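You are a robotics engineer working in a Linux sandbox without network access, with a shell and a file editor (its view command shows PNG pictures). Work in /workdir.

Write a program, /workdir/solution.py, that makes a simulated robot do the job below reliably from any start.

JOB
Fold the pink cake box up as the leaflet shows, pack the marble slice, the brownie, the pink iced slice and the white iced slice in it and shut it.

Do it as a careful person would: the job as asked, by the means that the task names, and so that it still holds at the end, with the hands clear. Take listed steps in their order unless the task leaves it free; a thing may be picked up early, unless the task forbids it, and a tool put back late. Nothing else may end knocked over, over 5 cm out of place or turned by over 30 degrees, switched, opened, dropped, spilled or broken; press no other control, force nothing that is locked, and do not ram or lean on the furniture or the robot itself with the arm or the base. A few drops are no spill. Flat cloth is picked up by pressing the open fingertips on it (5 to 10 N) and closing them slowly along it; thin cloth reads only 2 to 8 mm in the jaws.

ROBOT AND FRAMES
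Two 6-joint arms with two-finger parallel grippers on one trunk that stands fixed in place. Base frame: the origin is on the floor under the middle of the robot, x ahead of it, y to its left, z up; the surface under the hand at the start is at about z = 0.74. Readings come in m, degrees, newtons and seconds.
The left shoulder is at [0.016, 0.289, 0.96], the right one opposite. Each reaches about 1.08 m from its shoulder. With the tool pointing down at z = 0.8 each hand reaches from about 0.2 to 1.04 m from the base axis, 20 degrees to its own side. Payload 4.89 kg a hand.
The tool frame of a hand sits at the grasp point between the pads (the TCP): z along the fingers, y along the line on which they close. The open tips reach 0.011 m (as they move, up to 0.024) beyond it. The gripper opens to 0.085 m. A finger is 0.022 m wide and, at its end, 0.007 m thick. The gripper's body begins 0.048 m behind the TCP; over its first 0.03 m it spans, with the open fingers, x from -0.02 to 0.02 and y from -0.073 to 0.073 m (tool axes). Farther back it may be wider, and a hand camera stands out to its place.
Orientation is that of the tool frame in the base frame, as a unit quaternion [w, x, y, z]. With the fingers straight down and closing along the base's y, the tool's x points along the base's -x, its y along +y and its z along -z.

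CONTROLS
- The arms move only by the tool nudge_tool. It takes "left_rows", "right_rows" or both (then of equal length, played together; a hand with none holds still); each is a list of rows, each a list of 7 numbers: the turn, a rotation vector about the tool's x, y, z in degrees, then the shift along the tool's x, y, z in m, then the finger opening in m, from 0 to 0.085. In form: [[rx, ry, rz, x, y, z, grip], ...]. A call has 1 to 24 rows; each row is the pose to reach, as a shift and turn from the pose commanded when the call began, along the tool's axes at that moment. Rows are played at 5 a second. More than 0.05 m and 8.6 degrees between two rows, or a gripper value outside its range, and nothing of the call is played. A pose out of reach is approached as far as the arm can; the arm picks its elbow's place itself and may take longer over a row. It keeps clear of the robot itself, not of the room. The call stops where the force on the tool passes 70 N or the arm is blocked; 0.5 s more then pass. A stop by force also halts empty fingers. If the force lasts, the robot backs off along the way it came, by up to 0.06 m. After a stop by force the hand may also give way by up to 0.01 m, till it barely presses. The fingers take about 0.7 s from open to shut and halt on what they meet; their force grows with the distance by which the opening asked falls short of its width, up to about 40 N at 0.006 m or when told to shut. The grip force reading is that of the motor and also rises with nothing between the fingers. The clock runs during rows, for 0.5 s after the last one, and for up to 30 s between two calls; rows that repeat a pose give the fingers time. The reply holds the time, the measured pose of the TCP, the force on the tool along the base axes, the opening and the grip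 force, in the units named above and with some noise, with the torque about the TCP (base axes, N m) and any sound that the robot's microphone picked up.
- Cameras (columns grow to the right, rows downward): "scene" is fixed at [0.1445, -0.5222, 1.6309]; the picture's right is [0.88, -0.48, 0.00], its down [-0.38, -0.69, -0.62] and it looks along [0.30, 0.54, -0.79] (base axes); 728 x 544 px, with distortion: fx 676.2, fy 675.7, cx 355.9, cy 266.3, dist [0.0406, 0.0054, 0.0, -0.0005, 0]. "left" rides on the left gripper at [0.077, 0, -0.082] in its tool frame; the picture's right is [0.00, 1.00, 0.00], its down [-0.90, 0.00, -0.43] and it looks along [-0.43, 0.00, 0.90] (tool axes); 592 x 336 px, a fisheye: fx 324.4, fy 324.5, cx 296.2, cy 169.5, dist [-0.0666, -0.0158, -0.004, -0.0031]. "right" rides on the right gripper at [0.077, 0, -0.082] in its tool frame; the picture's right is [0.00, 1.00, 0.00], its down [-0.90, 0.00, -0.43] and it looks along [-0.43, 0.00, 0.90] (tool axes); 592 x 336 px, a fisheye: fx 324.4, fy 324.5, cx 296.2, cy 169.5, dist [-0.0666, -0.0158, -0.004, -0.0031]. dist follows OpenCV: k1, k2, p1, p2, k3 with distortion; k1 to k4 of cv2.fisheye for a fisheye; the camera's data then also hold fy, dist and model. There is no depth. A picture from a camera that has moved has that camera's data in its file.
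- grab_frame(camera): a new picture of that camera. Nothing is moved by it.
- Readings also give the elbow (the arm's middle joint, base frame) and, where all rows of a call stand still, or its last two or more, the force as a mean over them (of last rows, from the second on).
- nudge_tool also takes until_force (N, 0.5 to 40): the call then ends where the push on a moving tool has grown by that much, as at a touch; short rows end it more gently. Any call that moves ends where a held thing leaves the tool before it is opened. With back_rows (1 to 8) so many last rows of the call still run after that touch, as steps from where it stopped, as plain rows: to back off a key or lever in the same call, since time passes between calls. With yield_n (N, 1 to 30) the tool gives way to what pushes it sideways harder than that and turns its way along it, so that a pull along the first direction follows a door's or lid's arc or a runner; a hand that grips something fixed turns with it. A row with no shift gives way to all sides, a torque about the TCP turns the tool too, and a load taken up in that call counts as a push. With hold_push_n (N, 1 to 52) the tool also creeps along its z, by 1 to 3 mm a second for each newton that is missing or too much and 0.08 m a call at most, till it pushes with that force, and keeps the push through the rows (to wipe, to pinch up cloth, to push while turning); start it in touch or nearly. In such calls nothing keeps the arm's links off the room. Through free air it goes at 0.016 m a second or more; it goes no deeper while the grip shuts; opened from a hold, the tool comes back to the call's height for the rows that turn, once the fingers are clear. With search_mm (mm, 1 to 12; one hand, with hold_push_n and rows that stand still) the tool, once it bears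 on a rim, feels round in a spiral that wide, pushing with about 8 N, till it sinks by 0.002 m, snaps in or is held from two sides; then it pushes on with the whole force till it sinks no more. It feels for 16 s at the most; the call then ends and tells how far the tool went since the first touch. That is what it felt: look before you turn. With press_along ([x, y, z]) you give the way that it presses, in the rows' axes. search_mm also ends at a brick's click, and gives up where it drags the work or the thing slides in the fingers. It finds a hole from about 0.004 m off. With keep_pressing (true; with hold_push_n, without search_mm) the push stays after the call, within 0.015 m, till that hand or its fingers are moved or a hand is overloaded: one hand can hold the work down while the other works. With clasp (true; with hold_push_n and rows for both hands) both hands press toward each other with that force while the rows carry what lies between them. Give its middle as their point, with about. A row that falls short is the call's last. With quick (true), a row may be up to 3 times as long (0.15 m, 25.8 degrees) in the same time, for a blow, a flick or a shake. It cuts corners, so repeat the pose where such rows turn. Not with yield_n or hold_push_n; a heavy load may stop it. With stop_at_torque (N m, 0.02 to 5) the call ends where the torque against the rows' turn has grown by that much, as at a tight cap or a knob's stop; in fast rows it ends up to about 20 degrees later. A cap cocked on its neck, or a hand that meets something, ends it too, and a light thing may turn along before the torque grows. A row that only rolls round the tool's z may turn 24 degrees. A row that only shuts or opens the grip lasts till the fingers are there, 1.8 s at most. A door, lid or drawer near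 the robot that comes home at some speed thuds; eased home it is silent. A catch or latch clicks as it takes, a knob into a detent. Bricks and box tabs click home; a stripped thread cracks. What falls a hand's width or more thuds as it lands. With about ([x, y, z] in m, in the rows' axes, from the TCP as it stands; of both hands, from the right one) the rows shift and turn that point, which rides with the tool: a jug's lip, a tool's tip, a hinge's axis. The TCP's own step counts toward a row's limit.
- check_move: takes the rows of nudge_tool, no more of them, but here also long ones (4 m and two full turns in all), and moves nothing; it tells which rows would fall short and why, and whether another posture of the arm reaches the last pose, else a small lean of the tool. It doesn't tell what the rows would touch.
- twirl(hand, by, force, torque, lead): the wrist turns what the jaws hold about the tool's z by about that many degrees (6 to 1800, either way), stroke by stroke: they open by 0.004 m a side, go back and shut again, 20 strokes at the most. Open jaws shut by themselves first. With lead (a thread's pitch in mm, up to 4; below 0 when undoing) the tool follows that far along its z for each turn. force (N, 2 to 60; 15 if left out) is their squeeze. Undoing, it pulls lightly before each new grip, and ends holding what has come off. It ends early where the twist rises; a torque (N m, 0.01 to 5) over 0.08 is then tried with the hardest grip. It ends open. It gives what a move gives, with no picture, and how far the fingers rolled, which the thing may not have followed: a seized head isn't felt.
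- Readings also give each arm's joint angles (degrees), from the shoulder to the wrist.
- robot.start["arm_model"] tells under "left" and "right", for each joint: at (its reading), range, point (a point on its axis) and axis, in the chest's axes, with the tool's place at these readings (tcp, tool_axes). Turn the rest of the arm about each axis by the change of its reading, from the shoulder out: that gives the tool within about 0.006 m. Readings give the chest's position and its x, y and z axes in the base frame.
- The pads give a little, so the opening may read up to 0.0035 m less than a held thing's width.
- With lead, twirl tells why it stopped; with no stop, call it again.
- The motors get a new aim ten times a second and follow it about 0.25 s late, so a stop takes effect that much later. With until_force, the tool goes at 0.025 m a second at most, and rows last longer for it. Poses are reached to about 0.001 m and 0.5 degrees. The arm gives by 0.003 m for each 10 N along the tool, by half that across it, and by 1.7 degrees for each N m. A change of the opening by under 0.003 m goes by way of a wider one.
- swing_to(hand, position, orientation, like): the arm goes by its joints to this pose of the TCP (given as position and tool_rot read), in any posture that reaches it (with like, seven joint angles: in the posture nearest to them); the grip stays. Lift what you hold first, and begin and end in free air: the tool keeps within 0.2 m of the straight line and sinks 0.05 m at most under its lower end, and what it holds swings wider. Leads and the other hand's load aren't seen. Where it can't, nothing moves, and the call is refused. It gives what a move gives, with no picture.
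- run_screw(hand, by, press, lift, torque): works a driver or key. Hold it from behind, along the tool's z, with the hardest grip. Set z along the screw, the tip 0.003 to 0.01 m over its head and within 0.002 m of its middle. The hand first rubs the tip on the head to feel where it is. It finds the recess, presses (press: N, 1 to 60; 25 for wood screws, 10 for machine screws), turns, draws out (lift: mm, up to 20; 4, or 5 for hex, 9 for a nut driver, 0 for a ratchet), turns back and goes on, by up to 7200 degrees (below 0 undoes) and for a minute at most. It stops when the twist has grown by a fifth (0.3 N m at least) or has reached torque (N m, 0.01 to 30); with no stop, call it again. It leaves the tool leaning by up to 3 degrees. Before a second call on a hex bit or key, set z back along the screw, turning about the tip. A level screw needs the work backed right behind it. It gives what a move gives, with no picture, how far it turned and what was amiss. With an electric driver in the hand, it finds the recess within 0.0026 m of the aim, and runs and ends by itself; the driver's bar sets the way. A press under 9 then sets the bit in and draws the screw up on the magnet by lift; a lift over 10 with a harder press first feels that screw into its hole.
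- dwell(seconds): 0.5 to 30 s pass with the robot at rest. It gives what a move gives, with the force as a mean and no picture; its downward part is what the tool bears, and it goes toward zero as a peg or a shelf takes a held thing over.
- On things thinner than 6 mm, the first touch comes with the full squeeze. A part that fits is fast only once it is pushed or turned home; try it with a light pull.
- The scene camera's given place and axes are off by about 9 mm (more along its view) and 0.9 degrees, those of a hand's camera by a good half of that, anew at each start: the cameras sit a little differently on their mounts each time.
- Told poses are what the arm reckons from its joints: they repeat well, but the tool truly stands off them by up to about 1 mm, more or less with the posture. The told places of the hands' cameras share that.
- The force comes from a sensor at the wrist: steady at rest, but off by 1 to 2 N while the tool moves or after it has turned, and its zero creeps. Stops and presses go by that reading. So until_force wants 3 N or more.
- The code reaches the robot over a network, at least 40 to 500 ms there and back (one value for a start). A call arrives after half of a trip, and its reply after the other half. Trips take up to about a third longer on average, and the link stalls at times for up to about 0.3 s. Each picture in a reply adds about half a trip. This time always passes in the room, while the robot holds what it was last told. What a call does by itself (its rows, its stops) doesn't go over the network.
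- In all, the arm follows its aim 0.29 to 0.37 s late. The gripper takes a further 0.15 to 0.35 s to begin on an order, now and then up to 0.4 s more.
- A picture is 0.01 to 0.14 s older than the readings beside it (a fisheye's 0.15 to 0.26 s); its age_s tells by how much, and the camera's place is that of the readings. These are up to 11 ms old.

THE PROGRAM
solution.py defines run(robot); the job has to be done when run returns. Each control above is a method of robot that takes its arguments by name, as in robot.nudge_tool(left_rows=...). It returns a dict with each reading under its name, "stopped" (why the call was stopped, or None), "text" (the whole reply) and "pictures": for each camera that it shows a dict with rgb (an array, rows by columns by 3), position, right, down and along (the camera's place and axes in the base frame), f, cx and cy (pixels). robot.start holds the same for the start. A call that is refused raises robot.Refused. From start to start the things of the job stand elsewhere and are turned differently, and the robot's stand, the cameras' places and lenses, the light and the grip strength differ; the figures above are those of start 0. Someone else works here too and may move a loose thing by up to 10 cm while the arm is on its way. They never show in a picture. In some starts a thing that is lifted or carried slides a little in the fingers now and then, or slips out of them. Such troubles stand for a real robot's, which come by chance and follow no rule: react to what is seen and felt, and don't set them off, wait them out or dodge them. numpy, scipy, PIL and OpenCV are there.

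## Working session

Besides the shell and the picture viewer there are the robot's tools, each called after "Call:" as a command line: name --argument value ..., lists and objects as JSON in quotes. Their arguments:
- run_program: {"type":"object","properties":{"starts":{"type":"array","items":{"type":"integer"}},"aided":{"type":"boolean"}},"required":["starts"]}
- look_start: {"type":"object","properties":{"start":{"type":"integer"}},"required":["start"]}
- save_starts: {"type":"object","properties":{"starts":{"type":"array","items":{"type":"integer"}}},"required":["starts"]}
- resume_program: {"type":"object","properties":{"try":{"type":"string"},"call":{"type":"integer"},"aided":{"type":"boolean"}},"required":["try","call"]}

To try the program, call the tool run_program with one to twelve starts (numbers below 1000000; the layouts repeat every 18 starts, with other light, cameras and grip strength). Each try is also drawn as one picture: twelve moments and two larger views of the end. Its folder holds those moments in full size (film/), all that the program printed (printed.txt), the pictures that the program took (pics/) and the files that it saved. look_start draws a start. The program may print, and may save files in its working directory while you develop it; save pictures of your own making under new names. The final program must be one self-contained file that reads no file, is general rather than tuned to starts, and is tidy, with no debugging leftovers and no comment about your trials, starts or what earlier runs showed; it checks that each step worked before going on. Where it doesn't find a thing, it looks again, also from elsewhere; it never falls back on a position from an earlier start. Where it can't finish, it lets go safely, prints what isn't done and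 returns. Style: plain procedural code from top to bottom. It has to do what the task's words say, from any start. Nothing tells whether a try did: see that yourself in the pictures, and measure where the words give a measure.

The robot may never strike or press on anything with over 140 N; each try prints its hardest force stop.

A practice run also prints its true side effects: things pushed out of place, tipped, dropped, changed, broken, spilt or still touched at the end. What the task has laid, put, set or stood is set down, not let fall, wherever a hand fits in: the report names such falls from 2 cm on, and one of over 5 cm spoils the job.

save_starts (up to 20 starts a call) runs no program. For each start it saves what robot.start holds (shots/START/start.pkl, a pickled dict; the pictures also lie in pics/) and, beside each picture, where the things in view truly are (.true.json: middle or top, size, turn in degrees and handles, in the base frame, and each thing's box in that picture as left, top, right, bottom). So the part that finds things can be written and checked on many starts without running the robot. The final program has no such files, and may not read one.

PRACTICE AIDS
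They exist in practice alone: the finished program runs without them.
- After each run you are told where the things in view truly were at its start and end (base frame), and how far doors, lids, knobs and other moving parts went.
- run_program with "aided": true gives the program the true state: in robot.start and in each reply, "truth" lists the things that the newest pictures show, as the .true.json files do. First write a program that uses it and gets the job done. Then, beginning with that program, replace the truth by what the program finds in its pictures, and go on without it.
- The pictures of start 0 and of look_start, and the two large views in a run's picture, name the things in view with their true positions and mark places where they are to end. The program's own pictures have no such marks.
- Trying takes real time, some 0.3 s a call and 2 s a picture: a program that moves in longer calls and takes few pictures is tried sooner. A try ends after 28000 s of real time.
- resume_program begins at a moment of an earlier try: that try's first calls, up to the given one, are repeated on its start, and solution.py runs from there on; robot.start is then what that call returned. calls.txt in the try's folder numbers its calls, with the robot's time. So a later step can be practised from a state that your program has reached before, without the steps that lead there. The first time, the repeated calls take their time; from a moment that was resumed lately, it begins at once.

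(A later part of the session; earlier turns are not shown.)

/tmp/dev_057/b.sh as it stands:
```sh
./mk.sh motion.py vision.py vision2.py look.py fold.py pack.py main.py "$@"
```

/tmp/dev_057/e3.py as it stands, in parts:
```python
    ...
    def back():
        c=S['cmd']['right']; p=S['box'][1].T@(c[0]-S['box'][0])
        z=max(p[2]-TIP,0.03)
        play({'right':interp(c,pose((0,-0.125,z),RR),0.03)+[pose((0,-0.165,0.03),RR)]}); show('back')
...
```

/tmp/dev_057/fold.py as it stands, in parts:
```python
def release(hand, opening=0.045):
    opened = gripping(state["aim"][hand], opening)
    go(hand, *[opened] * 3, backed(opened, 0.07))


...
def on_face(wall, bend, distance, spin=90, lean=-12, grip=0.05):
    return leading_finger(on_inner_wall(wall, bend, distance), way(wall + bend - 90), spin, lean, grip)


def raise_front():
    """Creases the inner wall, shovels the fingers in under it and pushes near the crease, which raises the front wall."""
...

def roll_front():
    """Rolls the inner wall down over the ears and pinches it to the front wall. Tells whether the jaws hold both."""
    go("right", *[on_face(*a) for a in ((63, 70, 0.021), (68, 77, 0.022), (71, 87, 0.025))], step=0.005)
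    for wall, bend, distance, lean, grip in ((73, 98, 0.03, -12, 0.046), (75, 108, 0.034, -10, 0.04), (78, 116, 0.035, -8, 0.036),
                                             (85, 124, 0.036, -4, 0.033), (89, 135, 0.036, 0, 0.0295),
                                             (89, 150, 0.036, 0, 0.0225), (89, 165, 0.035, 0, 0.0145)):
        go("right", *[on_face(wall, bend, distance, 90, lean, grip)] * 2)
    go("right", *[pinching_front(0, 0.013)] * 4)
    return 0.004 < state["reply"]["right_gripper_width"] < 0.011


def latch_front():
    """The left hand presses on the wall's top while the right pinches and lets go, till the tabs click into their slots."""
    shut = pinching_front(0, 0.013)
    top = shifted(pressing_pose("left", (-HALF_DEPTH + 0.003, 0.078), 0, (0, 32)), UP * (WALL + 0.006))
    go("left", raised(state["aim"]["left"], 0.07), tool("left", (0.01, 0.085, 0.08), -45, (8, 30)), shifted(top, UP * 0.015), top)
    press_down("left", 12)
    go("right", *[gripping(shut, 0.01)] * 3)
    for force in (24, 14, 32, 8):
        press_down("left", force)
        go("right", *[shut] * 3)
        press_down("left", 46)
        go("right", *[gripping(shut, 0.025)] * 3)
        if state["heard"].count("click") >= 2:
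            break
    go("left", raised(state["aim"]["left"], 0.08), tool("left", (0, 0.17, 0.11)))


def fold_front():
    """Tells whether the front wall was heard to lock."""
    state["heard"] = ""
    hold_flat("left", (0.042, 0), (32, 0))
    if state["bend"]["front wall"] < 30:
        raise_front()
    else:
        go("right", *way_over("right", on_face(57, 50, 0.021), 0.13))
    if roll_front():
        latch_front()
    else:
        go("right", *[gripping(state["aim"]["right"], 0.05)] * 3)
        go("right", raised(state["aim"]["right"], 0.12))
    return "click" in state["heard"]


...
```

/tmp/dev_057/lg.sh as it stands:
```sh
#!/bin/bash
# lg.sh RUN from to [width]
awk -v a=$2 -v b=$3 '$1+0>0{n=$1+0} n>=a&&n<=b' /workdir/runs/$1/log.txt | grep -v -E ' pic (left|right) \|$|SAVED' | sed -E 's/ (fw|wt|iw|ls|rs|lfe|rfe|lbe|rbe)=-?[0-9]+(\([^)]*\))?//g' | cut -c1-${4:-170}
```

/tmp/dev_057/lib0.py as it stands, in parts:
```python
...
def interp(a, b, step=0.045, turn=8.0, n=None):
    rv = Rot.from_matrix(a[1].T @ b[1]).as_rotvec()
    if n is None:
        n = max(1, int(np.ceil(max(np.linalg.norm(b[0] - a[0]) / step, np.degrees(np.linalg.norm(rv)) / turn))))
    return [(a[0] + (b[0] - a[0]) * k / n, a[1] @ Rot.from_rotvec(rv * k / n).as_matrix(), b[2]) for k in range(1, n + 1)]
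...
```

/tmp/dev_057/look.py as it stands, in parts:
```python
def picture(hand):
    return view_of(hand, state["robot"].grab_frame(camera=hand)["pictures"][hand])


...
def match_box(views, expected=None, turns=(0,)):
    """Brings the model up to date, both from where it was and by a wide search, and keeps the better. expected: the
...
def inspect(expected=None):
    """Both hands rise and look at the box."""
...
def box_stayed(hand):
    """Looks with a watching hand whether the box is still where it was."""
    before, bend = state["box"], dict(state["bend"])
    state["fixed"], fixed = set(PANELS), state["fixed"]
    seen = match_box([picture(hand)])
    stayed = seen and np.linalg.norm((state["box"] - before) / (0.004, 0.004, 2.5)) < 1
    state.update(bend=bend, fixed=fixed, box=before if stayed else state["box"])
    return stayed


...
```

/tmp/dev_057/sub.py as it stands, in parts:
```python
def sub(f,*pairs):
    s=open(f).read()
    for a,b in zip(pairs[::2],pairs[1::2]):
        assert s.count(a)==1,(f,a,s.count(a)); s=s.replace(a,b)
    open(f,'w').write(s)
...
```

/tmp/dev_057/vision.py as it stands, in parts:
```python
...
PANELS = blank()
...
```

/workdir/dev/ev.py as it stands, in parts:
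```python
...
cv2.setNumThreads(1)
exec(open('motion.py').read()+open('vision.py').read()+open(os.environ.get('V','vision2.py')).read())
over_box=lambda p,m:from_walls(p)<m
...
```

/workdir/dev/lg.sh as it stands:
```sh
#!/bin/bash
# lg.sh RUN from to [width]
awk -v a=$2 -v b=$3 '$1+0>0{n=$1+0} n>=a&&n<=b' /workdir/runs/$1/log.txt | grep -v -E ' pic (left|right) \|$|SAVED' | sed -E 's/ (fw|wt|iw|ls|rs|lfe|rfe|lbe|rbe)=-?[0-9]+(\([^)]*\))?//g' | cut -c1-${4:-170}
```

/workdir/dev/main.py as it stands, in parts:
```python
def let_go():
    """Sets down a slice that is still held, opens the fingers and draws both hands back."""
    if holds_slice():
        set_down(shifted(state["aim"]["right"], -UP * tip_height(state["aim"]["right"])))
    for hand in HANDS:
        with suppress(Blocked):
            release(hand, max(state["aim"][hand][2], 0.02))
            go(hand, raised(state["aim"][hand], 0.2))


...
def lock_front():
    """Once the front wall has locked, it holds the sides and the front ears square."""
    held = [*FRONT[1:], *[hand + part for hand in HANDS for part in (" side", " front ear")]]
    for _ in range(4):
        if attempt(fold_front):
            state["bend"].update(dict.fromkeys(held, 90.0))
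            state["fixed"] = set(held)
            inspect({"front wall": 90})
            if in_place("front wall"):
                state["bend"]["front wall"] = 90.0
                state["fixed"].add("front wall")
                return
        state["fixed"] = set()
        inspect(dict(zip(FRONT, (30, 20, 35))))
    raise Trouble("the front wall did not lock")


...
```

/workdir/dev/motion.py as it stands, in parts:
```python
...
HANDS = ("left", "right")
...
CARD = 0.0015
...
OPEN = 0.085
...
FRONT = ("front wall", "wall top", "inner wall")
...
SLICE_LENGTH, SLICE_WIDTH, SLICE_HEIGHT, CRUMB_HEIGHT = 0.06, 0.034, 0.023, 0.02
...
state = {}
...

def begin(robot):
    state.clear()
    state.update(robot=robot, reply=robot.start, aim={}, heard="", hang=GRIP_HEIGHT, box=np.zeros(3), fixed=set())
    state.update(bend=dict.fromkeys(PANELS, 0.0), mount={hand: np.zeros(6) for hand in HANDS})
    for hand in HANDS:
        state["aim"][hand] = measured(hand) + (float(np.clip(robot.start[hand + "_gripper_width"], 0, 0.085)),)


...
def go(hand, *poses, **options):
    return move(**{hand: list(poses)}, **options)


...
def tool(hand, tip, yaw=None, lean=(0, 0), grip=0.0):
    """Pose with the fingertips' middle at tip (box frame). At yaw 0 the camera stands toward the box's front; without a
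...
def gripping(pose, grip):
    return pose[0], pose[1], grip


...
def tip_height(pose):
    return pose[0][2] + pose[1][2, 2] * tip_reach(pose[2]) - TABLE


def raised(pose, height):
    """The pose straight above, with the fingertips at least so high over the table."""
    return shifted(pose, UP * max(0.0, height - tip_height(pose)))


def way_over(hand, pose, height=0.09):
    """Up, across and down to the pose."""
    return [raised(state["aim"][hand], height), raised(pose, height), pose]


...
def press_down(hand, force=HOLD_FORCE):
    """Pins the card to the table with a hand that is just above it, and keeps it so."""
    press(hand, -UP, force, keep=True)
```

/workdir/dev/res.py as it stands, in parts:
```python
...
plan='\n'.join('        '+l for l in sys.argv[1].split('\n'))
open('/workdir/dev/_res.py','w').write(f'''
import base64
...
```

View /workdir/w/ov.png

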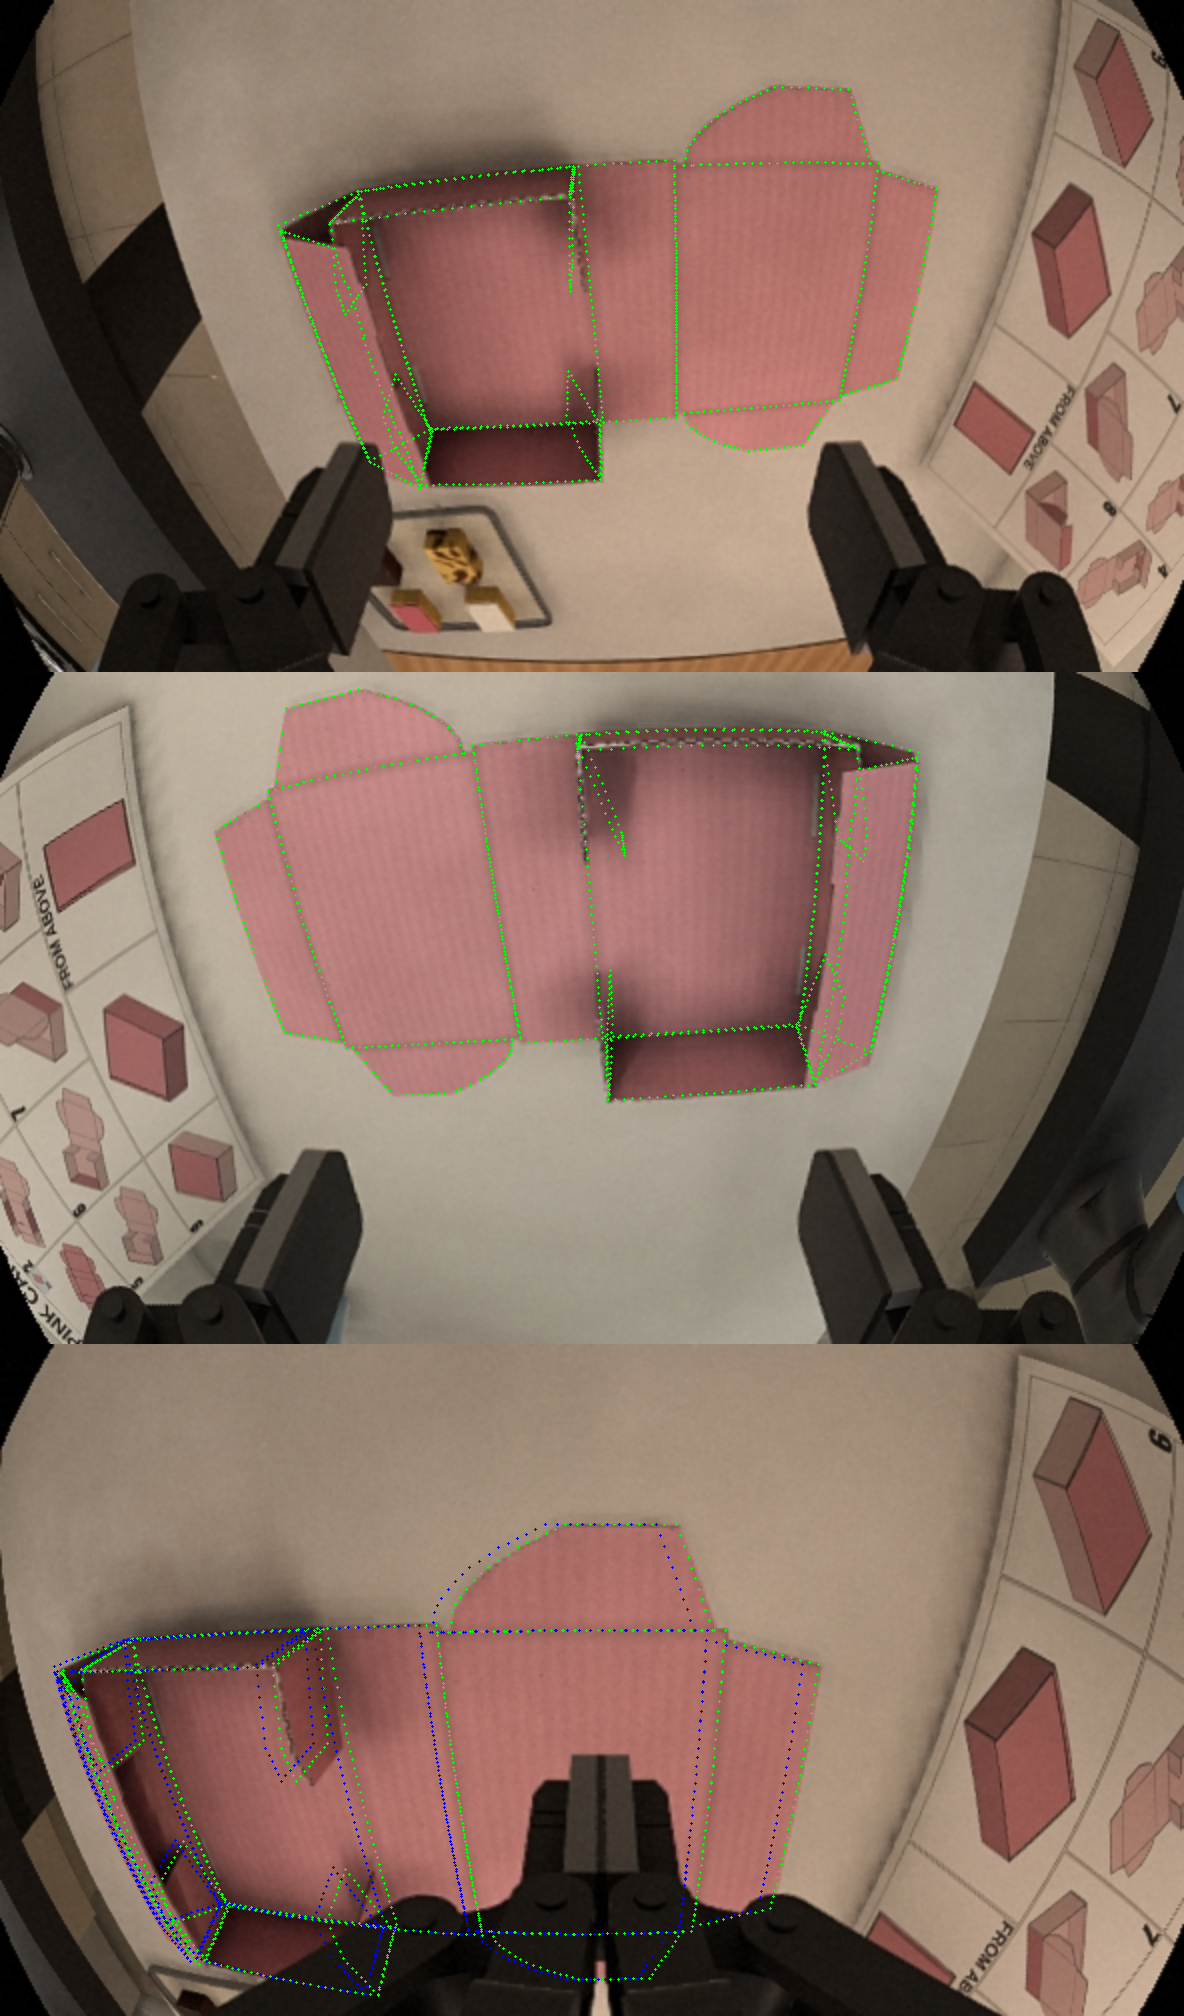

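```bash
cd /workdir/dev; cat sub.py; cat > /tmp/e.py <<'EOF'
import sys; sys.path.insert(0,'/workdir/dev')
from sub import sub
sub('look.py','''    """Looks with a watching hand whether the box is still where it was."""
    before, bend = state["box"], dict(state["bend"])
    state["fixed"], fixed = set(PANELS), state["fixed"]
    seen = match_box([picture(hand)])
    stayed = seen and np.linalg.norm((state["box"] - before) / (0.004, 0.004, 2.5)) < 1
    state.update(bend=bend, fixed=fixed, box=before if stayed else state["box"])
    return stayed
''','''    """Looks with a watching hand whether the box is still where it was. One view may mislead: an alarm counts only
    once, if the box has been inspected and found in the same place since."""
    def alike(a, b):
        return np.linalg.norm((a - b) / (0.004, 0.004, 2.5)) < 1

    before, bend = state["box"], dict(state["bend"])
    state["fixed"], fixed = set(PANELS), state["fixed"]
    reading = state["box"] if match_box([picture(hand)]) else np.zeros(3)
    stayed = alike(reading, before) or any(alike(before, place) and alike(reading, alarm) for place, alarm in state["alarms"])
    state.update(bend=bend, fixed=fixed, box=before if stayed else state["box"])
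    if not stayed:
        state["alarms"].append((before, reading))
    return stayed
''')
sub('motion.py','box=np.zeros(3), fixed=set())','box=np.zeros(3), fixed=set(), alarms=[])')
sub('fold.py','''def roll_front():
    """Rolls the inner wall down over the ears and pinches it to the front wall. Tells whether the jaws hold both."""
    go("right", *[on_face(*a) for a in ((63, 70, 0.021), (68, 77, 0.022), (71, 87, 0.025))], step=0.005)
''','''def roll_front(stoop):
    """Rolls the inner wall down over the ears and pinches it to the front wall. stoop: more lean, which brings the outer
    finger low enough to pick up a wall that has sprung back. Tells whether the jaws hold both walls."""
    go("right", *[on_face(*a, 90, -12 - stoop) for a in ((63, 70, 0.021), (68, 77, 0.022), (71, 87, 0.025))], step=0.005)
''','''        go("right", *[on_face(wall, bend, distance, 90, lean, grip)] * 2)
''','''        go("right", *[on_face(wall, bend, distance, 90, lean - np.interp(wall, (75, 89), (stoop, 0)), grip)] * 2)
''','''    go("right", *[gripping(shut, 0.01)] * 3)
    for force in (24, 14, 32, 8):
        press_down("left", force)
        go("right", *[shut] * 3)
        press_down("left", 46)
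        go("right", *[gripping(shut, 0.025)] * 3)
        if state["heard"].count("click") >= 2:
            break
    go("left", raised(state["aim"]["left"], 0.08), tool("left", (0, 0.17, 0.11)))
''','''    go("right", *[gripping(state["aim"]["right"], 0.01)] * 3)
    for force in (24, 14, 32, 8):
        with suppress(Blocked):
            go("right", gripping(shut, 0.01))
            press_down("left", force)
            go("right", *[shut] * 3)
            press_down("left", 46)
            go("right", *[gripping(shut, 0.025)] * 3)
            if state["heard"].count("click") >= 2:
                return
''','''    if state["bend"]["front wall"] < 30:
        raise_front()
    else:
        go("right", *way_over("right", on_face(57, 50, 0.021), 0.13))
    if roll_front():
        latch_front()
    else:
        go("right", *[gripping(state["aim"]["right"], 0.05)] * 3)
        go("right", raised(state["aim"]["right"], 0.12))
    return "click" in state["heard"]
''','''    stoop = 18 if state["bend"]["front wall"] > 30 else 0
    if stoop:
        go("right", *way_over("right", on_face(40, 45, 0.026, 90, -12 - stoop), 0.13))
    else:
        raise_front()
    if roll_front(stoop):
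        latch_front()
    if "click" not in state["heard"]:
        let_go()
        return False
    go("left", raised(state["aim"]["left"], 0.08), tool("left", (0, 0.17, 0.11)))
    return True
''')
sub('main.py','''    """Sets down a slice that is still held, opens the fingers and draws both hands back."""''',
'''    """Sets down a slice that is still held, opens the fingers and draws both hands back, a hand that pins the box last."""''',
'''    for hand in HANDS:
        with suppress(Blocked):
            release(''','''    for hand in sorted(HANDS, key=lambda hand: (measured_width(hand) < CARD / 2, -tip_height(state["aim"][hand]))):
        with suppress(Blocked):
            release(''',
'inspect(dict(zip(FRONT, (30, 20, 35))))','inspect(dict(zip(FRONT, (40, 35, 60))))')
sub('motion.py','''def begin(robot):''','''def measured_width(hand):
    return state["reply"][hand + "_gripper_width"]


def begin(robot):''')
EOF
python3 /tmp/e.py; grep -n '_gripper_width' motion.py look.py fold.py pack.py main.py; cat pack.py; grep -n "state.update(st)" res.py
```

```text
def sub(f,*pairs):
    s=open(f).read()
    for a,b in zip(pairs[::2],pairs[1::2]):
        assert s.count(a)==1,(f,a,s.count(a)); s=s.replace(a,b)
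    open(f,'w').write(s)
def cut(f,a,b,new):
    s=open(f).read(); i=s.index(a); j=s.index(b,i) if b else len(s); open(f,'w').write(s[:i]+new+s[j:])
motion.py:79:    return state["reply"][hand + "_gripper_width"]
motion.py:87:        state["aim"][hand] = measured(hand) + (float(np.clip(robot.start[hand + "_gripper_width"], 0, 0.085)),)
fold.py:15:    if CARD / 2 < state["reply"][hand + "_gripper_width"] < 0.012:
fold.py:207:    return 0.004 < state["reply"]["right_gripper_width"] < 0.011
pack.py:54:    force, width = state["reply"]["right_grip_force"], state["reply"]["right_gripper_width"]


def grasping(place, height, grip=OPEN, lean=0):
    """The right hand over a slice, to close along its length. lean: degrees by which the wrist is away from the camera."""
    rot = turn(UP, (place[2] + 105) % 180 - 15) @ DOWN @ turn((0, 1, 0), lean)
    return np.array([*place[:2], TABLE + height]) - rot[:, 2] * tip_reach(grip), rot, grip


def hover_over(name):
    """Follows a slice until it is seen between the fingers, and gives its place. If it is not where it was seen last,
    looks round there, then over the tray, the box and the table about them."""
    tray, box, place = state["tray"], state["box"][:2], state["slices"].pop(name, None)
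    spots = [tray, box - (0, 0.14), box, tray - (0, 0.12), tray + (0.12, 0), tray - (0.1, 0), box + (0.12, -0.14), tray] * 2
    for height in (0.075, 0.1, 0.125) * 4:
        for clearance in (0.19, height, height):
            if place is None:
                break
            view, = look_from(right=way_over("right", grasping(place, height), clearance))
            before, place = place, find_slice(view, name, place, 0.04)
            if place is None:
                spots.insert(0, before[:2])
            elif np.hypot(*(place - before)[:2]) < 0.01 and abs(sin(place[2] - before[2])) < 0.2:
                return place
        x, y = spots.pop(0)
        view, = look_from(right=way_over("right", room_pose("right", x, y - 0.02, 0.22), 0.22))
        place = find_slice(view, name, (x, y), 0.14)
    raise Trouble(f"the {name} was not found")


def from_slices(points):
    """How far these points stay from the other slices."""
    gaps = [np.abs((points - other[:2]) @ turn(UP, other[2])[:2, :2]) - (SLICE_LENGTH / 2, SLICE_WIDTH / 2)
            for other in state["slices"].values()]
    return min((gap.max(axis=-1).min() for gap in gaps), default=1.0)


def ways_to_grip(place):
    """Spots and openings for taking a slice, by its ends or else by its sides; those with room for the hand first."""
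    def room(way):
        spot, opening = way

        def around(out, across):
            corners = [(side * (opening / 2 + out), edge * across) for side in (-1, 1) for edge in (-1, 0, 1)]
            return spot[:2] + corners @ turn(UP, spot[2])[:2, :2].T

        walls = [from_walls(point) for point in around(0.015, 0.021)]
        return min(0.003, max(min(walls), -max(walls)), *(from_slices(around(out, TIP_HALF_WIDTH)) for out in (0, 0.01)))

    ways = [(place + (*turn(UP, place[2] + spin)[:2, 1] * shift, spin, 0), opening) for spin, shift, opening in GRIPS]
    return sorted(ways, key=room, reverse=True)


def holds_slice():
    force, width = state["reply"]["right_grip_force"], state["reply"]["right_gripper_width"]
    return force > 4 and max(0.018, state["aim"]["right"][2]) < width < SLICE_LENGTH + 0.008


def pick_slice(spot, opening):
    """Takes hold of a slice and lifts it. Tells whether it is held. Fingers that meet something close just above it;
    state["hang"] notes how far the slice may then reach below them."""
    state["hang"] = GRIP_HEIGHT
    go("right", grasping(spot, 0.075, opening))
    if not go("right", grasping(spot, GRIP_HEIGHT, opening), step=0.006, until_force=6):
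        state["hang"] = tip_height(state["aim"]["right"]) + 0.002
    for size in (SLICE_LENGTH,) if opening > SLICE_LENGTH else (SLICE_WIDTH, SLICE_HEIGHT):
        if state["hang"] < 0.031 and not holds_slice():
            go("right", *[grasping(spot, state["hang"], size - SQUEEZE)] * 4)
    clear = OVER_WALL if from_walls(spot) < 0.05 else OVER_TRAY
    go("right", raised(state["aim"]["right"], clear + state["hang"]), step=0.015)
    return holds_slice()


def set_down(pose):
    """Lowers the held slice toward the pose till it touches, and lets go. Tells whether it was held until then."""
    if holds_slice():
        go("right", raised(pose, 0.034 + state["hang"]), step=0.01, until_force=12)
    held = holds_slice()
    if held:
        go("right", pose, step=0.003, until_force=4)
        go("right", *[gripping(state["aim"]["right"], pose[2] + 0.008)] * 3)
    go("right", raised(state["aim"]["right"], 0.09), step=0.02)
    return held


def lay_on_tray(name, tumbled):
    """Lays the held slice on a clear spot of the tray. One that has tumbled and is held by its ends is set down with the
    hand leaning, so that it tips on to its next face."""
    grip, height = state["aim"]["right"][2], tip_height(state["aim"]["right"])
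    spin, lean = (90, 0) if grip < SLICE_WIDTH else (0, TIPPING_LEAN * tumbled)
    under_hand = np.outer((0.09, 0.14), (sin(TIPPING_TURN), -cos(TIPPING_TURN))) * sin(lean)
    spot = max(state["spots"], key=lambda spot: (from_slices(spot[:2]) > 0.04, from_slices(spot[:2] + under_hand))).copy()
    spot[2] = TIPPING_TURN if lean else spot[2]
    turned = spot + (0, 0, spin, 0)
    go("right", grasping(turned, height, grip), grasping(turned, height, grip, lean))
    set_down(grasping(turned, 0, grip, lean))
    state["slices"][name] = spot


def place_slice(v):
    """Carries the slice over the wall while the left hand watches the box. Tells whether it was set down on the floor."""
    def over(height, across=v):
        return tool("right", (0.003, across, height), grip=SLICE_LENGTH - SQUEEZE)

    low, high = OVER_TRAY + state["hang"], OVER_WALL + state["hang"]
    for aside in (0.14, 0.2, 0.17, 0.14):
        if box_stayed("left"):
            if from_walls(state["aim"]["right"][0]) > 0.05:
                go("right", over(low, -0.15), over(high, -0.135))
            go("right", over(high), step=0.03)
            if box_stayed("left"):
                return set_down(over(0.001))
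        look_from(left=[watching("left", aside)])
    raise Trouble("the box is out of sight")


def lies_in_box(name, v):
    """Looks whether the slice lies upright in its place on the box's floor."""
    view, = look_from(right=way_over("right", tool("right", (0.003, v + 0.03, 0.12), grip=OPEN)))
    place = find_slice(view, name, in_room((0.003, v, 0)), 0.03)
    if place is None:
        return False
    state["slices"][name] = place
    return from_walls(place) < -0.02 and np.hypot(*place[:2] - in_room((0.003, v, 0))[:2]) < 0.015 and not place[3]


def pack(name, v):
    """A slice goes into the box only upright and held by the middle of its ends; else it is first laid on the tray."""
    misses = 0
    for _ in range(12):
        bring_to_place()
        go("left", watching("left", 0.14))
        place = hover_over(name)
        spot, opening = ways_to_grip(place)[misses % len(GRIPS)]
        if not attempt(pick_slice, spot, opening):
            misses, state["slices"][name] = misses + 1, place
            if misses > 3 and from_walls(place) < -0.008:
                return
        elif place[3] or not np.array_equal(spot, place):
            misses = 0
            attempt(lay_on_tray, name, place[3])
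        elif attempt(place_slice, v) and lies_in_box(name, v):
            return
    raise Trouble(f"the {name} is not in the box")
13:    state.clear(); state.update(st); state['robot'] = Wrap(robot); wait(0.5)
```

```bash
cd /workdir/dev; cat > /tmp/e.py <<'EOF'
import sys; sys.path.insert(0,'/workdir/dev')
from sub import sub
sub('fold.py','state["reply"][hand + "_gripper_width"] < 0.012','measured_width(hand) < 0.012','state["reply"]["right_gripper_width"] < 0.011','measured_width("right") < 0.011')
sub('pack.py','''    force, width = state["reply"]["right_grip_force"], state["reply"]["right_gripper_width"]
    return force > 4 and max(0.018, state["aim"]["right"][2]) < width < SLICE_LENGTH + 0.008
''','''    least = max(0.018, state["aim"]["right"][2])
    return state["reply"]["right_grip_force"] > 4 and least < measured_width("right") < SLICE_LENGTH + 0.008
''')
sub('motion.py','''float(np.clip(robot.start[hand + "_gripper_width"], 0, 0.085))''','float(np.clip(measured_width(hand), 0, OPEN))')
sub('res.py',"state.clear(); state.update(st);","state.clear(); state['alarms'] = []; state.update(st);")
EOF
python3 /tmp/e.py; ./b.sh dbg.py; python3 mockrun.py 0 2 2>&1 | tail -n 8; python3 res.py 'inspect(dict(zip(FRONT, (40, 35, 60))))
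lock_front()' 071_start43:147
```

```text
                                                           ~~~~~~~~^^^
  File "<string>", line 1313, in run
  File "<string>", line 1227, in run
  File "<string>", line 1197, in fold_box
  File "<string>", line 1179, in lock_front
  File "<string>", line 1129, in attempt
  File "<string>", line 847, in fold_front
TypeError: <lambda>() takes 0 positional arguments but 1 was given
```

Call:
resume_program --try "071_start43" --call 147 --aided true

```text
start 43: the program ran to its end; ended at 401 s after 72 calls; force stops 1, the hardest at 70 N; side effects: none; picture: runs/072_start43/film.png
truly, at the start (base frame, m): pink cake box middle [0.508, 0.181, 0.741], turned -91.0 degrees; marble slice middle [0.457, -0.132, 0.755], turned -170.0 degrees; pink cake box inside top [0.509, 0.181, 0.742], turned -91.0 degrees; brownie middle [0.375, -0.147, 0.755], turned -170.0 degrees; pink iced slice middle [0.393, -0.246, 0.755], turned -170.0 degrees; white iced slice middle [0.475, -0.231, 0.755], turned -170.0 degrees; pink cake box back wall middle [0.599, 0.18, 0.741], turned to -0.0 degrees (shut 90.0, open 0.0); pink cake box right side middle [0.507, 0.059, 0.741], turned to -0.0 degrees (shut 90.0, open 0.0); pink cake box right back ear middle [0.596, 0.058, 0.741], turned to 0.0 degrees (shut 90.0, open 0.0); pink cake box front wall middle [0.418, 0.182, 0.741], turned to -0.0 degrees (shut 90.0, open 0.0); pink cake box lid middle [0.686, 0.179, 0.741], turned to 0.0 degrees (shut 90.0, open 0.0); pink cake box right front ear middle [0.415, 0.061, 0.741], turned to -0.0 degrees (shut 90.0, open 0.0); pink cake box wall top middle [0.389, 0.183, 0.741], turned to -0.0 degrees (shut 90.0, open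 0.0); pink cake box left side middle [0.51, 0.303, 0.741], turned to -0.0 degrees (shut 90.0, open 0.0); pink cake box left back ear middle [0.6, 0.302, 0.741], turned to 0.0 degrees (shut 90.0, open 0.0); pink cake box right lid wing middle [0.688, 0.066, 0.741], turned to 0.0 degrees (shut 90.0, open 0.0)
truly, at the end (base frame, m): pink cake box middle [0.54, 0.135, 0.741], turned -89.0 degrees; marble slice middle [0.457, -0.132, 0.755], turned -170.0 degrees; pink cake box inside top [0.542, 0.135, 0.742], turned -89.0 degrees; brownie middle [0.375, -0.147, 0.755], turned -170.0 degrees; pink iced slice middle [0.393, -0.246, 0.755], turned -170.0 degrees; white iced slice middle [0.475, -0.231, 0.755], turned -170.0 degrees; pink cake box left back ear middle [0.602, 0.207, 0.77], turned to 88.4 degrees (shut 90.0, open 0.0); pink cake box right back ear middle [0.604, 0.065, 0.77], turned to 88.6 degrees (shut 90.0, open 0.0); pink cake box left side middle [0.539, 0.234, 0.767], turned to 83.5 degrees (shut 90.0, open 0.0); pink cake box right side middle [0.542, 0.036, 0.767], turned to 83.9 degrees (shut 90.0, open 0.0); pink cake box left front ear middle [0.473, 0.204, 0.77], turned to 82.3 degrees (shut 90.0, open 0.0); pink cake box right front ear middle [0.475, 0.064, 0.77], turned to 82.6 degrees (shut 90.0, open 0.0); pink cake box inner wall middle [0.466, 0.134, 0.794], turned to 72.8 degrees (shut 90.0, open 0.0); pink cake box back wall middle [0.631, 0.136, 0.741], turned to 0.1 degrees (shut 90.0, open 0.0); pink cake box front wall middle [0.459, 0.134, 0.761], turned to 49.4 degrees (shut 90.0, open 0.0); pink cake box left lid wing middle [0.72, 0.249, 0.741], turned to -0.0 degrees (shut 90.0, open 0.0)
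truly, parts that move: pink cake box back wall turns from 90 (shut) to 0 (open) degrees: -0 at the start, -1.7 to 0.5 on the way, 0.1 at the end; pink cake box right side turns from 90 (shut) to 0 (open) degrees: -0 at the start, -0 to 142.9 on the way, 83.9 at the end; pink cake box right back ear turns from 90 (shut) to 0 (open) degrees: 0 at the start, -10.6 to 156.6 on the way, 88.6 at the end; pink cake box front wall turns from 90 (shut) to 0 (open) degrees: -0 at the start, -0.1 to 90.5 on the way, 49.4 at the end; pink cake box lid turns from 90 (shut) to 0 (open) degrees: 0 at the start, -0.2 to 0.1 on the way, -0.1 at the end; pink cake box right front ear turns from 90 (shut) to 0 (open) degrees: -0 at the start, -10.6 to 147.6 on the way, 82.6 at the end; pink cake box wall top turns from 90 (shut) to 0 (open) degrees: -0 at the start, -0 to 73.2 on the way, 37 at the end; pink cake box left side turns from 90 (shut) to 0 (open) degrees: -0 at the start, -0 to 141.8 on the way, 83.5 at the end
Not done: the front wall did not lock
```

```bash
cd /workdir/dev; ./lg.sh 072_start43 148 220 200; cat mockrun.py
```

```text
148  t281 | brownie=[-161,-256,15]/-83/t0 ms=[-79,-245,15]/-83/t0 box=[1,-1,1]/-0/t0 bw=-0 pis=[-149,-356,15]/-83/t0 wis=[-66,-345,15]/-83/t0
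149 inspect t282 L[49.5,101.4,250.6] g85.3 R[50.0,-100.2,249.8] g85.3 |
150 inspect t283 |
   MATCH 2 True [716,746] [0.5226,0.1171,3.0207] true at [0.4,-1.1]
153 bring_to_place/slide_blank t287 L[184.9,110.9,141.8] g0.0 R[10.7,-50.0,140.7] g0.0 |
   MATCH 1 True [210,210] [0.5148,0.1164,3.1828] true at [8.1,-0.8] 
155 bring_to_place/inspect t290 L[49.4,99.5,250.1] g85.3 R[49.2,-100.2,250.3] g85.3 |
156 bring_to_place/inspect t291 |
   MATCH 2 True [747,747] [0.5228,0.1174,3.0512] true at [0.1,-1.4]
159 bring_to_place/slide_blank t294 L[185.5,110.8,141.6] g0.0 R[10.3,-50.1,141.1] g0.0 |
   MATCH 1 True [224,224] [0.5153,0.1166,3.1042] true at [7.7,-1.0] 
161 bring_to_place/slide_blank t296 L[186.0,110.0,4.6] g0.0 R[11.1,-50.0,3.9] g0.0 |
162 bring_to_place/slide_blank t298 L[185.9,109.8,1.0] g0.0 Fl[-3,1,13] R[11.1,-49.7,2.2] g0.0 Fr[-3,-3,13] | bw=0 lw=-0
163 bring_to_place/slide_blank t300 L[184.4,110.2,1.1] g0.0 Fl[-5,-4,14] R[10.0,-51.7,2.3] g0.0 Fr[-3,-4,14] | box=[0,-5,1]/1/t0
164 bring_to_place/inspect t303 L[48.2,102.5,247.2] g85.3 R[48.2,-100.0,247.3] g84.7 | box=[0,-4,1]/1/t0
165 bring_to_place/inspect t304 |
   MATCH 2 True [711,712] [0.5363,0.137,0.8752] true at [0.7,-1.0]
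168 hold_flat/hold t308 L[42.7,-1.6,90.3] g0.0 |
   MATCH 1 True [327,327] [0.5362,0.1368,0.845] true at [0.8,-0.8] 
170 hold_flat/hold t310 L[44.0,-1.4,6.6] g0.0 |
171 hold/press_down t312 L[44.1,-1.4,1.8] g0.0 Fl[-8,3,31] | lid=-0
   MATCH 1 True [338,338] [0.5362,0.1369,0.8895] true at [0.8,-0.9] 
173 lock_front/fold_front t316 Fl[-5,3,30] R[-90.4,-24.0,156.3] g49.9 |
174 let_go/release t317 Fl[-6,3,30] R[-89.9,-24.0,157.3] g49.9 |
175 let_go/release t320 L[80.4,-1.2,51.0] g20.3 | box=[2,-2,1]/0/t0
176 lock_front/let_go t322 L[79.5,-0.4,200.3] g20.3 |
177 lock_front/inspect t325 L[49.2,100.3,249.1] g85.3 R[50.2,-99.8,250.0] g84.7 |
178 lock_front/inspect t326 |
   MATCH 2 True [737,759] [0.5371,0.1367,0.8636] true at [0.9,-1.7]
181 hold_flat/hold t330 L[42.6,-0.7,89.4] g0.0 |
   MATCH 1 True [327,327] [0.5369,0.1366,0.852] true at [1.0,-1.6] 
183 hold_flat/hold t332 L[42.9,-1.0,6.1] g0.0 |
184 hold/press_down t334 L[43.0,-1.3,2.0] g0.0 Fl[-8,3,30] |
   MATCH 1 True [343,343] [0.5368,0.1363,0.8887] true at [1.2,-1.4] 
186 lock_front/fold_front t337 Fl[-7,3,31] R[-91.8,-24.4,156.7] g49.9 |
187 let_go/release t338 Fl[-7,3,30] R[-91.8,-24.3,156.7] g49.9 |
188 let_go/release t345 L[79.6,-0.8,50.4] g19.1 |
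189 lock_front/let_go t347 L[79.0,0.5,200.7] g19.1 |
190 lock_front/inspect t349 L[49.1,101.4,249.3] g85.3 R[50.7,-100.1,248.2] g84.7 |
191 lock_front/inspect t350 |
   MATCH 2 True [722,746] [0.5379,0.1365,0.8241] true at [0.1,-1.5]
194 hold_flat/hold t354 L[42.6,-1.0,90.7] g0.0 |
   MATCH 1 True [330,330] [0.5377,0.1362,0.8025] true at [0.3,-1.2] 
196 hold_flat/hold t356 L[44.0,-1.7,6.4] g0.0 |
197 hold/press_down t359 L[44.3,-1.6,1.8] g0.0 Fl[-6,3,31] |
   MATCH 1 True [342,342] [0.5378,0.1361,0.8365] true at [0.2,-1.1] 
199 lock_front/fold_front t361 Fl[-6,3,31] R[-91.8,-23.5,157.3] g49.9 | box=[1,-1,1]/0/t0
200 let_go/release t363 Fl[-6,3,31] R[-91.9,-23.5,157.1] g49.9 |
201 let_go/release t370 L[79.8,-1.5,50.7] g19.7 |
202 lock_front/let_go t372 L[79.5,-0.5,200.2] g19.7 |
203 lock_front/inspect t374 L[49.3,101.6,248.6] g85.3 R[50.0,-100.4,250.3] g84.7 |
204 lock_front/inspect t376 |
   MATCH 2 True [695,745] [0.5386,0.1364,0.7884] true at [0.4,-1.4]
207 hold_flat/hold t379 L[42.9,-1.4,91.0] g0.0 |
   MATCH 1 True [329,329] [0.5383,0.1362,0.7978] true at [0.7,-1.3] 
209 hold_flat/hold t381 L[43.1,-2.1,7.0] g0.0 |
210 hold/press_down t383 L[43.8,-2.1,2.0] g0.0 Fl[-8,3,29] |
   MATCH 1 True [338,338] [0.5386,0.1363,0.7796] true at [0.4,-1.3] 
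212 lock_front/fold_front t386 Fl[-7,2,29] R[-90.7,-24.3,156.4] g49.9 | box=[1,-1,1]/0/t0
213 let_go/release t388 Fl[-7,2,28] R[-90.7,-24.3,156.2] g49.9 |
214 let_go/release t394 L[79.7,-1.6,50.9] g19.1 |
215 lock_front/let_go t396 L[79.4,-0.5,200.3] g19.1 |
216 lock_front/inspect t399 L[48.9,101.1,248.6] g85.3 R[49.6,-98.3,250.3] g84.7 |
217 lock_front/inspect t400 |
   MATCH 2 True [723,746] [0.5399,0.1363,0.7449] true at [0.1,-1.3]
import sys, mock, numpy as np
for s in map(int,sys.argv[1:]) if len(sys.argv)>1 else range(18):
    G={}; exec(open('/workdir/solution.py').read(),G); r=mock.Mock(s); G['MOCK']=True; st=G['state']; T=r.things
    b=T['pink cake box']; first=[1]; CNT={}
    import pickle,os
    f=f'/workdir/runs/037_start{s}/survey.pkl'
    if os.path.exists(f): T.update(pickle.load(open(f,'rb'))[2])
    foot={2:0.852,7:0.872,9:0.87}.get(s,b['centre'][0]+0.39)
    T.setdefault('box leaflet',{'centre':[foot+0.0965,b['centre'][1]+0.03,0.87],'yaw':-90})
    def match(views,unsure=(),turns=(0,)):
        if first: st['box']=np.array([*b['centre'][:2],b['yaw']+90]); first.clear()
        st['bend'].update(unsure or {}); return True
    def fs(view,name,near,reach):
        if reach<0.035: return np.array([*near[:2],0,0])
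        t=T.get(name) or {'centre':[b['centre'][0]+0.05,b['centre'][1]-0.33],'yaw':20}
        if reach==0.04 and os.environ.get('TUM'):
            CNT[name]=CNT.get(name,0)+1; return np.array([*near[:3],CNT[name]==1])
        return np.array([*t['centre'][:2],t['yaw']+90,0])
    G.update(picture=lambda h:None,match_box=match,fit_box=lambda *a:9999,find_slice=fs,find_leaflet=lambda v,y:T['box leaflet']['centre'][0]-0.0965,holds_slice=lambda:0.018<st['aim']['right'][2]<0.058)
    rf=G['roll_front']; G['roll_front']=lambda:(rf(),st.update(heard='click click'),True)[-1]
    G['TIPPING_TURN']=float(os.environ.get('TUM') or 110); G['run'](r); print(s,'t=%.0f calls=%d'%(r.t,r.calls),st['box'].round(3),r.report({'arms':int(os.environ.get('A',15)),'self':20,'table':15,'stand':20,'joint':5,'elbow':int(os.environ.get('E',30)),'sing':15,'leaflet':15,'reach':-1,'box':5}).replace('[fold_front/latch_front: arms 12 (link-10.005/knob)] [latch_front/press_down: arms 12 (link-10.005/knob)]','').replace('[shut_box/shut_lid: arms 11 (link-1-0.005/link10.005)]',''),flush=True)
```

```bash
cd /workdir/dev; cat > /tmp/e.py <<'EOF'
import sys; sys.path.insert(0,'/workdir/dev')
from sub import sub
sub('mockrun.py',"G['roll_front']=lambda:(rf(),st.update(heard='click click'),True)[-1]","G['roll_front']=lambda a:(rf(a),st.update(heard='click click'),True)[-1]\n    if os.environ.get('SPRUNG'): ff=G['fold_front']; G['fold_front']=lambda:(st['bend'].update({'front wall':50}),ff())[-1]")
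EOF
python3 /tmp/e.py; ./b.sh dbg.py; SPRUNG=1 python3 mockrun.py 7 2 2>&1 | tail -n 8 | cut -c1-900; python3 mockrun.py 7 | cut -c1-900; sed -n 1,200p mock.py | head -120
```

```text
7 t=534 calls=225 [0.42 0.14 0.  ] [lock_front/fold_front: arms 13 (upper/body)]  
2 t=533 calls=225 [0.42 0.14 0.  ] [lock_front/fold_front: arms 15 (link-10.005/knob)]  
7 t=555 calls=235 [0.42 0.14 0.  ]  [lock_front/fold_front: arms 15 (link-10.005/knob)] 
"""Offline stand-in for the robot: follows the rows by inverse kinematics and records clearances."""
import numpy as np, pickle, json
from scipy.spatial.transform import Rotation as Rot
CH=np.array([0,0,0.96])
def fk(m,q):
    R=np.eye(3);t=np.zeros(3);pts=[];axs=[]
    for i in range(7):
        p=np.array(m['point'][i]);a=np.array(m['axis'][i])
        pts.append(R@p+t+CH);axs.append(R@a)
        if i==2: continue
        Q=Rot.from_rotvec(a/np.linalg.norm(a)*np.radians(q[i]-m['at'][i])).as_matrix()
        t=R@(p-Q@p)+t;R=R@Q
    T=Rot.from_matrix(np.array(m['tool_axes']).T).as_matrix()
    return R@np.array(m['tcp'])+t+CH,R@T,np.array(pts),np.array(axs)
IDX=[0,1,3,4,5,6]
def ik(m,q,p,R):
    q=np.array(q,float);rg=np.array(m['range'])
    for it in range(30):
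        P,Q,pts,axs=fk(m,q)
        e=np.r_[p-P,Rot.from_matrix(R@Q.T).as_rotvec()]
        if np.abs(e).max()<2e-4: break
        J=np.array([np.r_[np.cross(axs[i],P-pts[i]),axs[i]] for i in IDX]).T
        d=np.degrees(J.T@np.linalg.solve(J@J.T+1e-5*np.eye(6),e))
        q[IDX]+=d*min(1,15/np.abs(d).max());q=np.clip(q,rg[:,0],rg[:,1])
    return q,np.linalg.norm(e[:3]),np.degrees(np.linalg.norm(e[3:]))
def capsules(m,q,g):
    P,R,pts,axs=fk(m,q);T=lambda x,y,z:P+R@[x,y,z];C={}
    tip=0.024-0.013*(g/0.085)**2.5
    for s in (1,-1):
        for x in (0.005,-0.005):
            C['finger%d%g'%(s,x)]=(T(x,s*(g/2+0.006),tip-0.008),T(x,s*(g/2+0.006),tip-0.04),0.0075)
            C['link%d%g'%(s,x)]=(T(1.5*x,s*(0.018+g/2),tip-0.052),T(1.5*x,s*(0.053+g/8),tip-0.094),0.012)
    C['body']=(T(0,0,-0.11),T(0,0,-0.27),0.041)
    C['palm']=(T(0,-0.015,-0.075),T(0,0.015,-0.075),0.026)
    C['cam']=(T(0.08,0,-0.10),T(0.045,0,-0.115),0.024)
    C['knob']=(T(-0.043,0,-0.095),T(-0.043,0,-0.118),0.018)
    w2=P-R[:,2]*0.242; d=(pts[5]-w2)/np.linalg.norm(pts[5]-w2)
    C['w2']=(w2,pts[5]+d*0.025,0.043)
    l=(pts[5]-pts[4])/np.linalg.norm(pts[5]-pts[4])
    C['w1']=(pts[5],pts[4]-l*0.02,0.043)
    C['fore']=(pts[3],pts[4],0.047)
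    C['elbow']=(pts[3],pts[3]+l*0.15,0.062)
    C['upper']=(pts[1],pts[3]+l*0.131,0.057)
    C['shoulder']=(pts[0],pts[1]+l*0.02,0.062)
    C['base']=(pts[0]+[0,0,-0.16],pts[0]+[0,0,0.02],0.072)
    return C
def spheres(C):
    c=[];r=[];n=[]
    for k,(a,b,rad) in C.items():
        N=int(np.linalg.norm(b-a)/(rad*0.6))+2
        for t in np.linspace(0,1,N): c.append(a+(b-a)*t);r.append(rad);n.append(k)
    return np.array(c),np.array(r),n
class Mock:
    class Refused(Exception): pass
    def __init__(s,start):
        d=pickle.load(open(f'/workdir/shots/{start}/start.pkl','rb'))
        th={}
        for c in ['scene','left','right']:
            for t in json.load(open(f'/workdir/shots/{start}/pics/000_{c}.true.json'))['things']: th[t['name']]=t
        d['truth']=list(th.values()); s.things=th
        s.start=d;s.m=d['arm_model'];s.q={h:np.array(s.m[h]['at']) for h in s.m};s.g={h:0.085 for h in s.m}
        s.cmd={h:fk(s.m[h],s.q[h])[:2] for h in s.m};s.t=0;s.tag='';s.log={};s.calls=0;s.obst=None
        for h in s.m: d.update(s.reply(None))
    def reply(s,stopped):
        r={'stopped':stopped,'text':'click','clock':s.t,'pictures':{},'truth':list(s.things.values())}
        for h in s.m:
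            p,R=s.cmd[h];x,y,z,w=Rot.from_matrix(R).as_quat()
            r.update({h+"_position":list(p),h+'_tool_rot':[w,x,y,z],h+'_gripper_width':max(s.g[h],0.002),h+'_ft_force':[0,0,0],h+'_mean force':[0,0,0],h+'_grip_force':20,h+'_joint angles':list(s.q[h])})
        if stopped is None and s.calls==0: r.pop('pictures')
        return r
    def rec(s,k,v,info):
        L=s.log.setdefault(s.tag,{})
        if k not in L or v<L[k][0]: L[k]=(v,info)
    def check(s):
        A=spheres(capsules(s.m['left'],s.q['left'],s.g['left']));B=spheres(capsules(s.m['right'],s.q['right'],s.g['right']))
        D=np.linalg.norm(A[0][:,None]-B[0][None],axis=2)-A[1][:,None]-B[1][None]
        i,j=np.unravel_index(D.argmin(),D.shape);s.rec('arms',D[i,j]*1000,A[2][i]+'/'+B[2][j])
        for h,X in (('left',A),('right',B)):
            far=np.array([n in('base','shoulder','upper') for n in X[2]]);near=np.array([n not in('base','shoulder','upper','elbow','fore') for n in X[2]])
            D=np.linalg.norm(X[0][far][:,None]-X[0][near][None],axis=2)-X[1][far][:,None]-X[1][near][None]
            s.rec('self',D.min()*1000,h)
            nf=np.array([not n.startswith(('finger','base')) for n in X[2]])
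            z=(X[0][:,2]-X[1]-0.74)[nf];s.rec('table',z.min()*1000,h+np.array(X[2])[nf][z.argmin()])
            D=np.linalg.norm(np.maximum(X[0][near][:,[0,2]]-[0.16,0.80],0),axis=1)-X[1][near];s.rec('stand',D.min()*1000,h)
            rg=np.array(s.m[h]['range'])[IDX];q=s.q[h][IDX];mg=np.minimum(q-rg[:,0],rg[:,1]-q);s.rec('joint',mg.min(),h+str(IDX[mg.argmin()]+1))
            s.rec('elbow',abs(q[2]),h)
            s.rec('sing',min(abs(q[4]),180-abs(q[4])),h)
            if 'box leaflet' in s.things:
                t=s.things['box leaflet'];a=np.radians(t['yaw']+90);d=X[0]-[t['centre'][0],t['centre'][1],0.74]
                u=d[:,0]*np.cos(a)+d[:,1]*np.sin(a);v=-d[:,0]*np.sin(a)+d[:,1]*np.cos(a)
                e=np.array([0.193,0.265]);k=np.clip(((u+0.0965)*e[0]+d[:,2]*e[1])/(e@e),0,1)
                D=np.sqrt((u+0.0965-k*e[0])**2+(d[:,2]-k*e[1])**2+np.maximum(np.abs(v)-0.21,0)**2)-X[1];s.rec('leaflet',D.min()*1000,h+X[2][D.argmin()])
            if s.obst is not None:
                O=s.obst()
                if len(O):
                    D=(np.linalg.norm(X[0][nf][:,None]-O[None],axis=2)-X[1][nf][:,None]).min(1);s.rec('box',D.min()*1000,h+np.array(X[2])[nf][D.argmin()])
    def nudge_tool(s,left_rows=None,right_rows=None,until_force=None,quick=False,**k):
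        s.calls+=1;rows={h:r for h,r in (('left',left_rows),('right',right_rows)) if r};n=len(list(rows.values())[0]);assert n<=24
        c0=dict(s.cmd);stop=None
        if until_force: n=max(1,int(n*0.65)) if 'peel' in s.tag else n;stop='the force on the tool changed by as much as was asked'
        for i in range(n):
            for h,r in rows.items():
                p=c0[h][0]+c0[h][1]@r[i][3:6];R=c0[h][1]@Rot.from_rotvec(np.radians(r[i][:3])).as_matrix()
                rv=np.degrees(Rot.from_matrix(s.cmd[h][1].T@R).as_rotvec());lim=3 if quick else 1
                assert np.linalg.norm(p-s.cmd[h][0])<=0.05*lim and np.linalg.norm(rv)<=(24 if np.hypot(*rv[:2])<1e-3 and np.linalg.norm(p-s.cmd[h][0])<1e-6 else 8.6*lim),(s.tag,i,h,p-s.cmd[h][0],rv)
                assert 0<=r[i][6]<=0.085
                s.cmd[h]=(p,R);s.g[h]=r[i][6];s.q[h],e,a=ik(s.m[h],s.q[h],p,R);s.rec('reach',-max(e*1000,a),h)
                if max(e*1000,a)>3 and not hasattr(s,'bad'): s.bad=1; print('FIRST',s.tag,s.calls,i,h,p.round(3),R[:,2].round(2),R[:,0].round(2),s.q[h].round())
            s.check()
        s.t+=n*0.2+0.95;r=s.reply(stop)
        if k.get('hold_push_n') and 'press_along' in k:
            for h in rows: r[h+'_ft_force']=list(-s.cmd[h][1]@k['press_along']*k['hold_push_n']); r[h+'_position']=list(s.cmd[h][0]+s.cmd[h][1]@(np.array([.00015,.00015,.0003])*-np.array(k['press_along'])*k['hold_push_n']))
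        return r
    def dwell(s,seconds): s.calls+=1;s.t+=seconds+0.9;return s.reply(None)
    def grab_frame(s,camera): s.t+=0.4;return {'pictures':{camera:None},'truth':list(s.things.values())}
    def report(s,lim={'arms':25,'self':25,'table':15,'stand':20,'joint':5,'sing':15,'leaflet':20,'reach':-1,'box':5}):
        out=[]
        for tag,L in s.log.items():
            bad=['%s %.0f (%s)'%(k,v,i) for k,(v,i) in L.items() if v<lim[k]]
            if bad: out.append('[%s: %s]'%(tag,', '.join(bad)))
```

```bash
cd /workdir/dev; cat > /tmp/e.py <<'EOF'
import sys; sys.path.insert(0,'/workdir/dev')
from sub import sub
sub('fold.py','''        go("right", *way_over("right", on_face(40, 45, 0.026, 90, -12 - stoop), 0.13))
''','''        go("right", *way_over("right", on_face(35, 40, 0.026), 0.13), on_face(48, 52, 0.023, 90, -12 - stoop))
''')
EOF
python3 /tmp/e.py; ./b.sh dbg.py; A=45 SPRUNG=1 python3 mockrun.py 7 2 0 5 2>&1 | tail -n 8 | grep -o -E '\[[a-z_/]*front[a-z_/]*:[^]]*\]'; echo; A=45 python3 mockrun.py 7 | grep -o -E '\[[a-z_/]*front[a-z_/]*:[^]]*\]'
```

```text
[lock_front/fold_front: arms 15 (link-10.005/knob)]
[fold_front/roll_front: arms 19 (link-1-0.005/link-10.005)]
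[lock_front/fold_front: arms 15 (link-10.005/knob)]
[fold_front/roll_front: arms 19 (link-1-0.005/link-10.005)]
[lock_front/fold_front: arms 15 (link-10.005/knob)]
[fold_front/roll_front: arms 19 (link-1-0.005/link-10.005)]
[lock_front/fold_front: arms -9 (upper/body)]
[fold_front/roll_front: arms 8 (upper/body)]

[raise_front/peel: arms 36 (w2/link-1-0.005)]
[fold_front/roll_front: arms 23 (link-1-0.005/link-10.005)]
[lock_front/fold_front: arms 15 (link-10.005/knob)]
```

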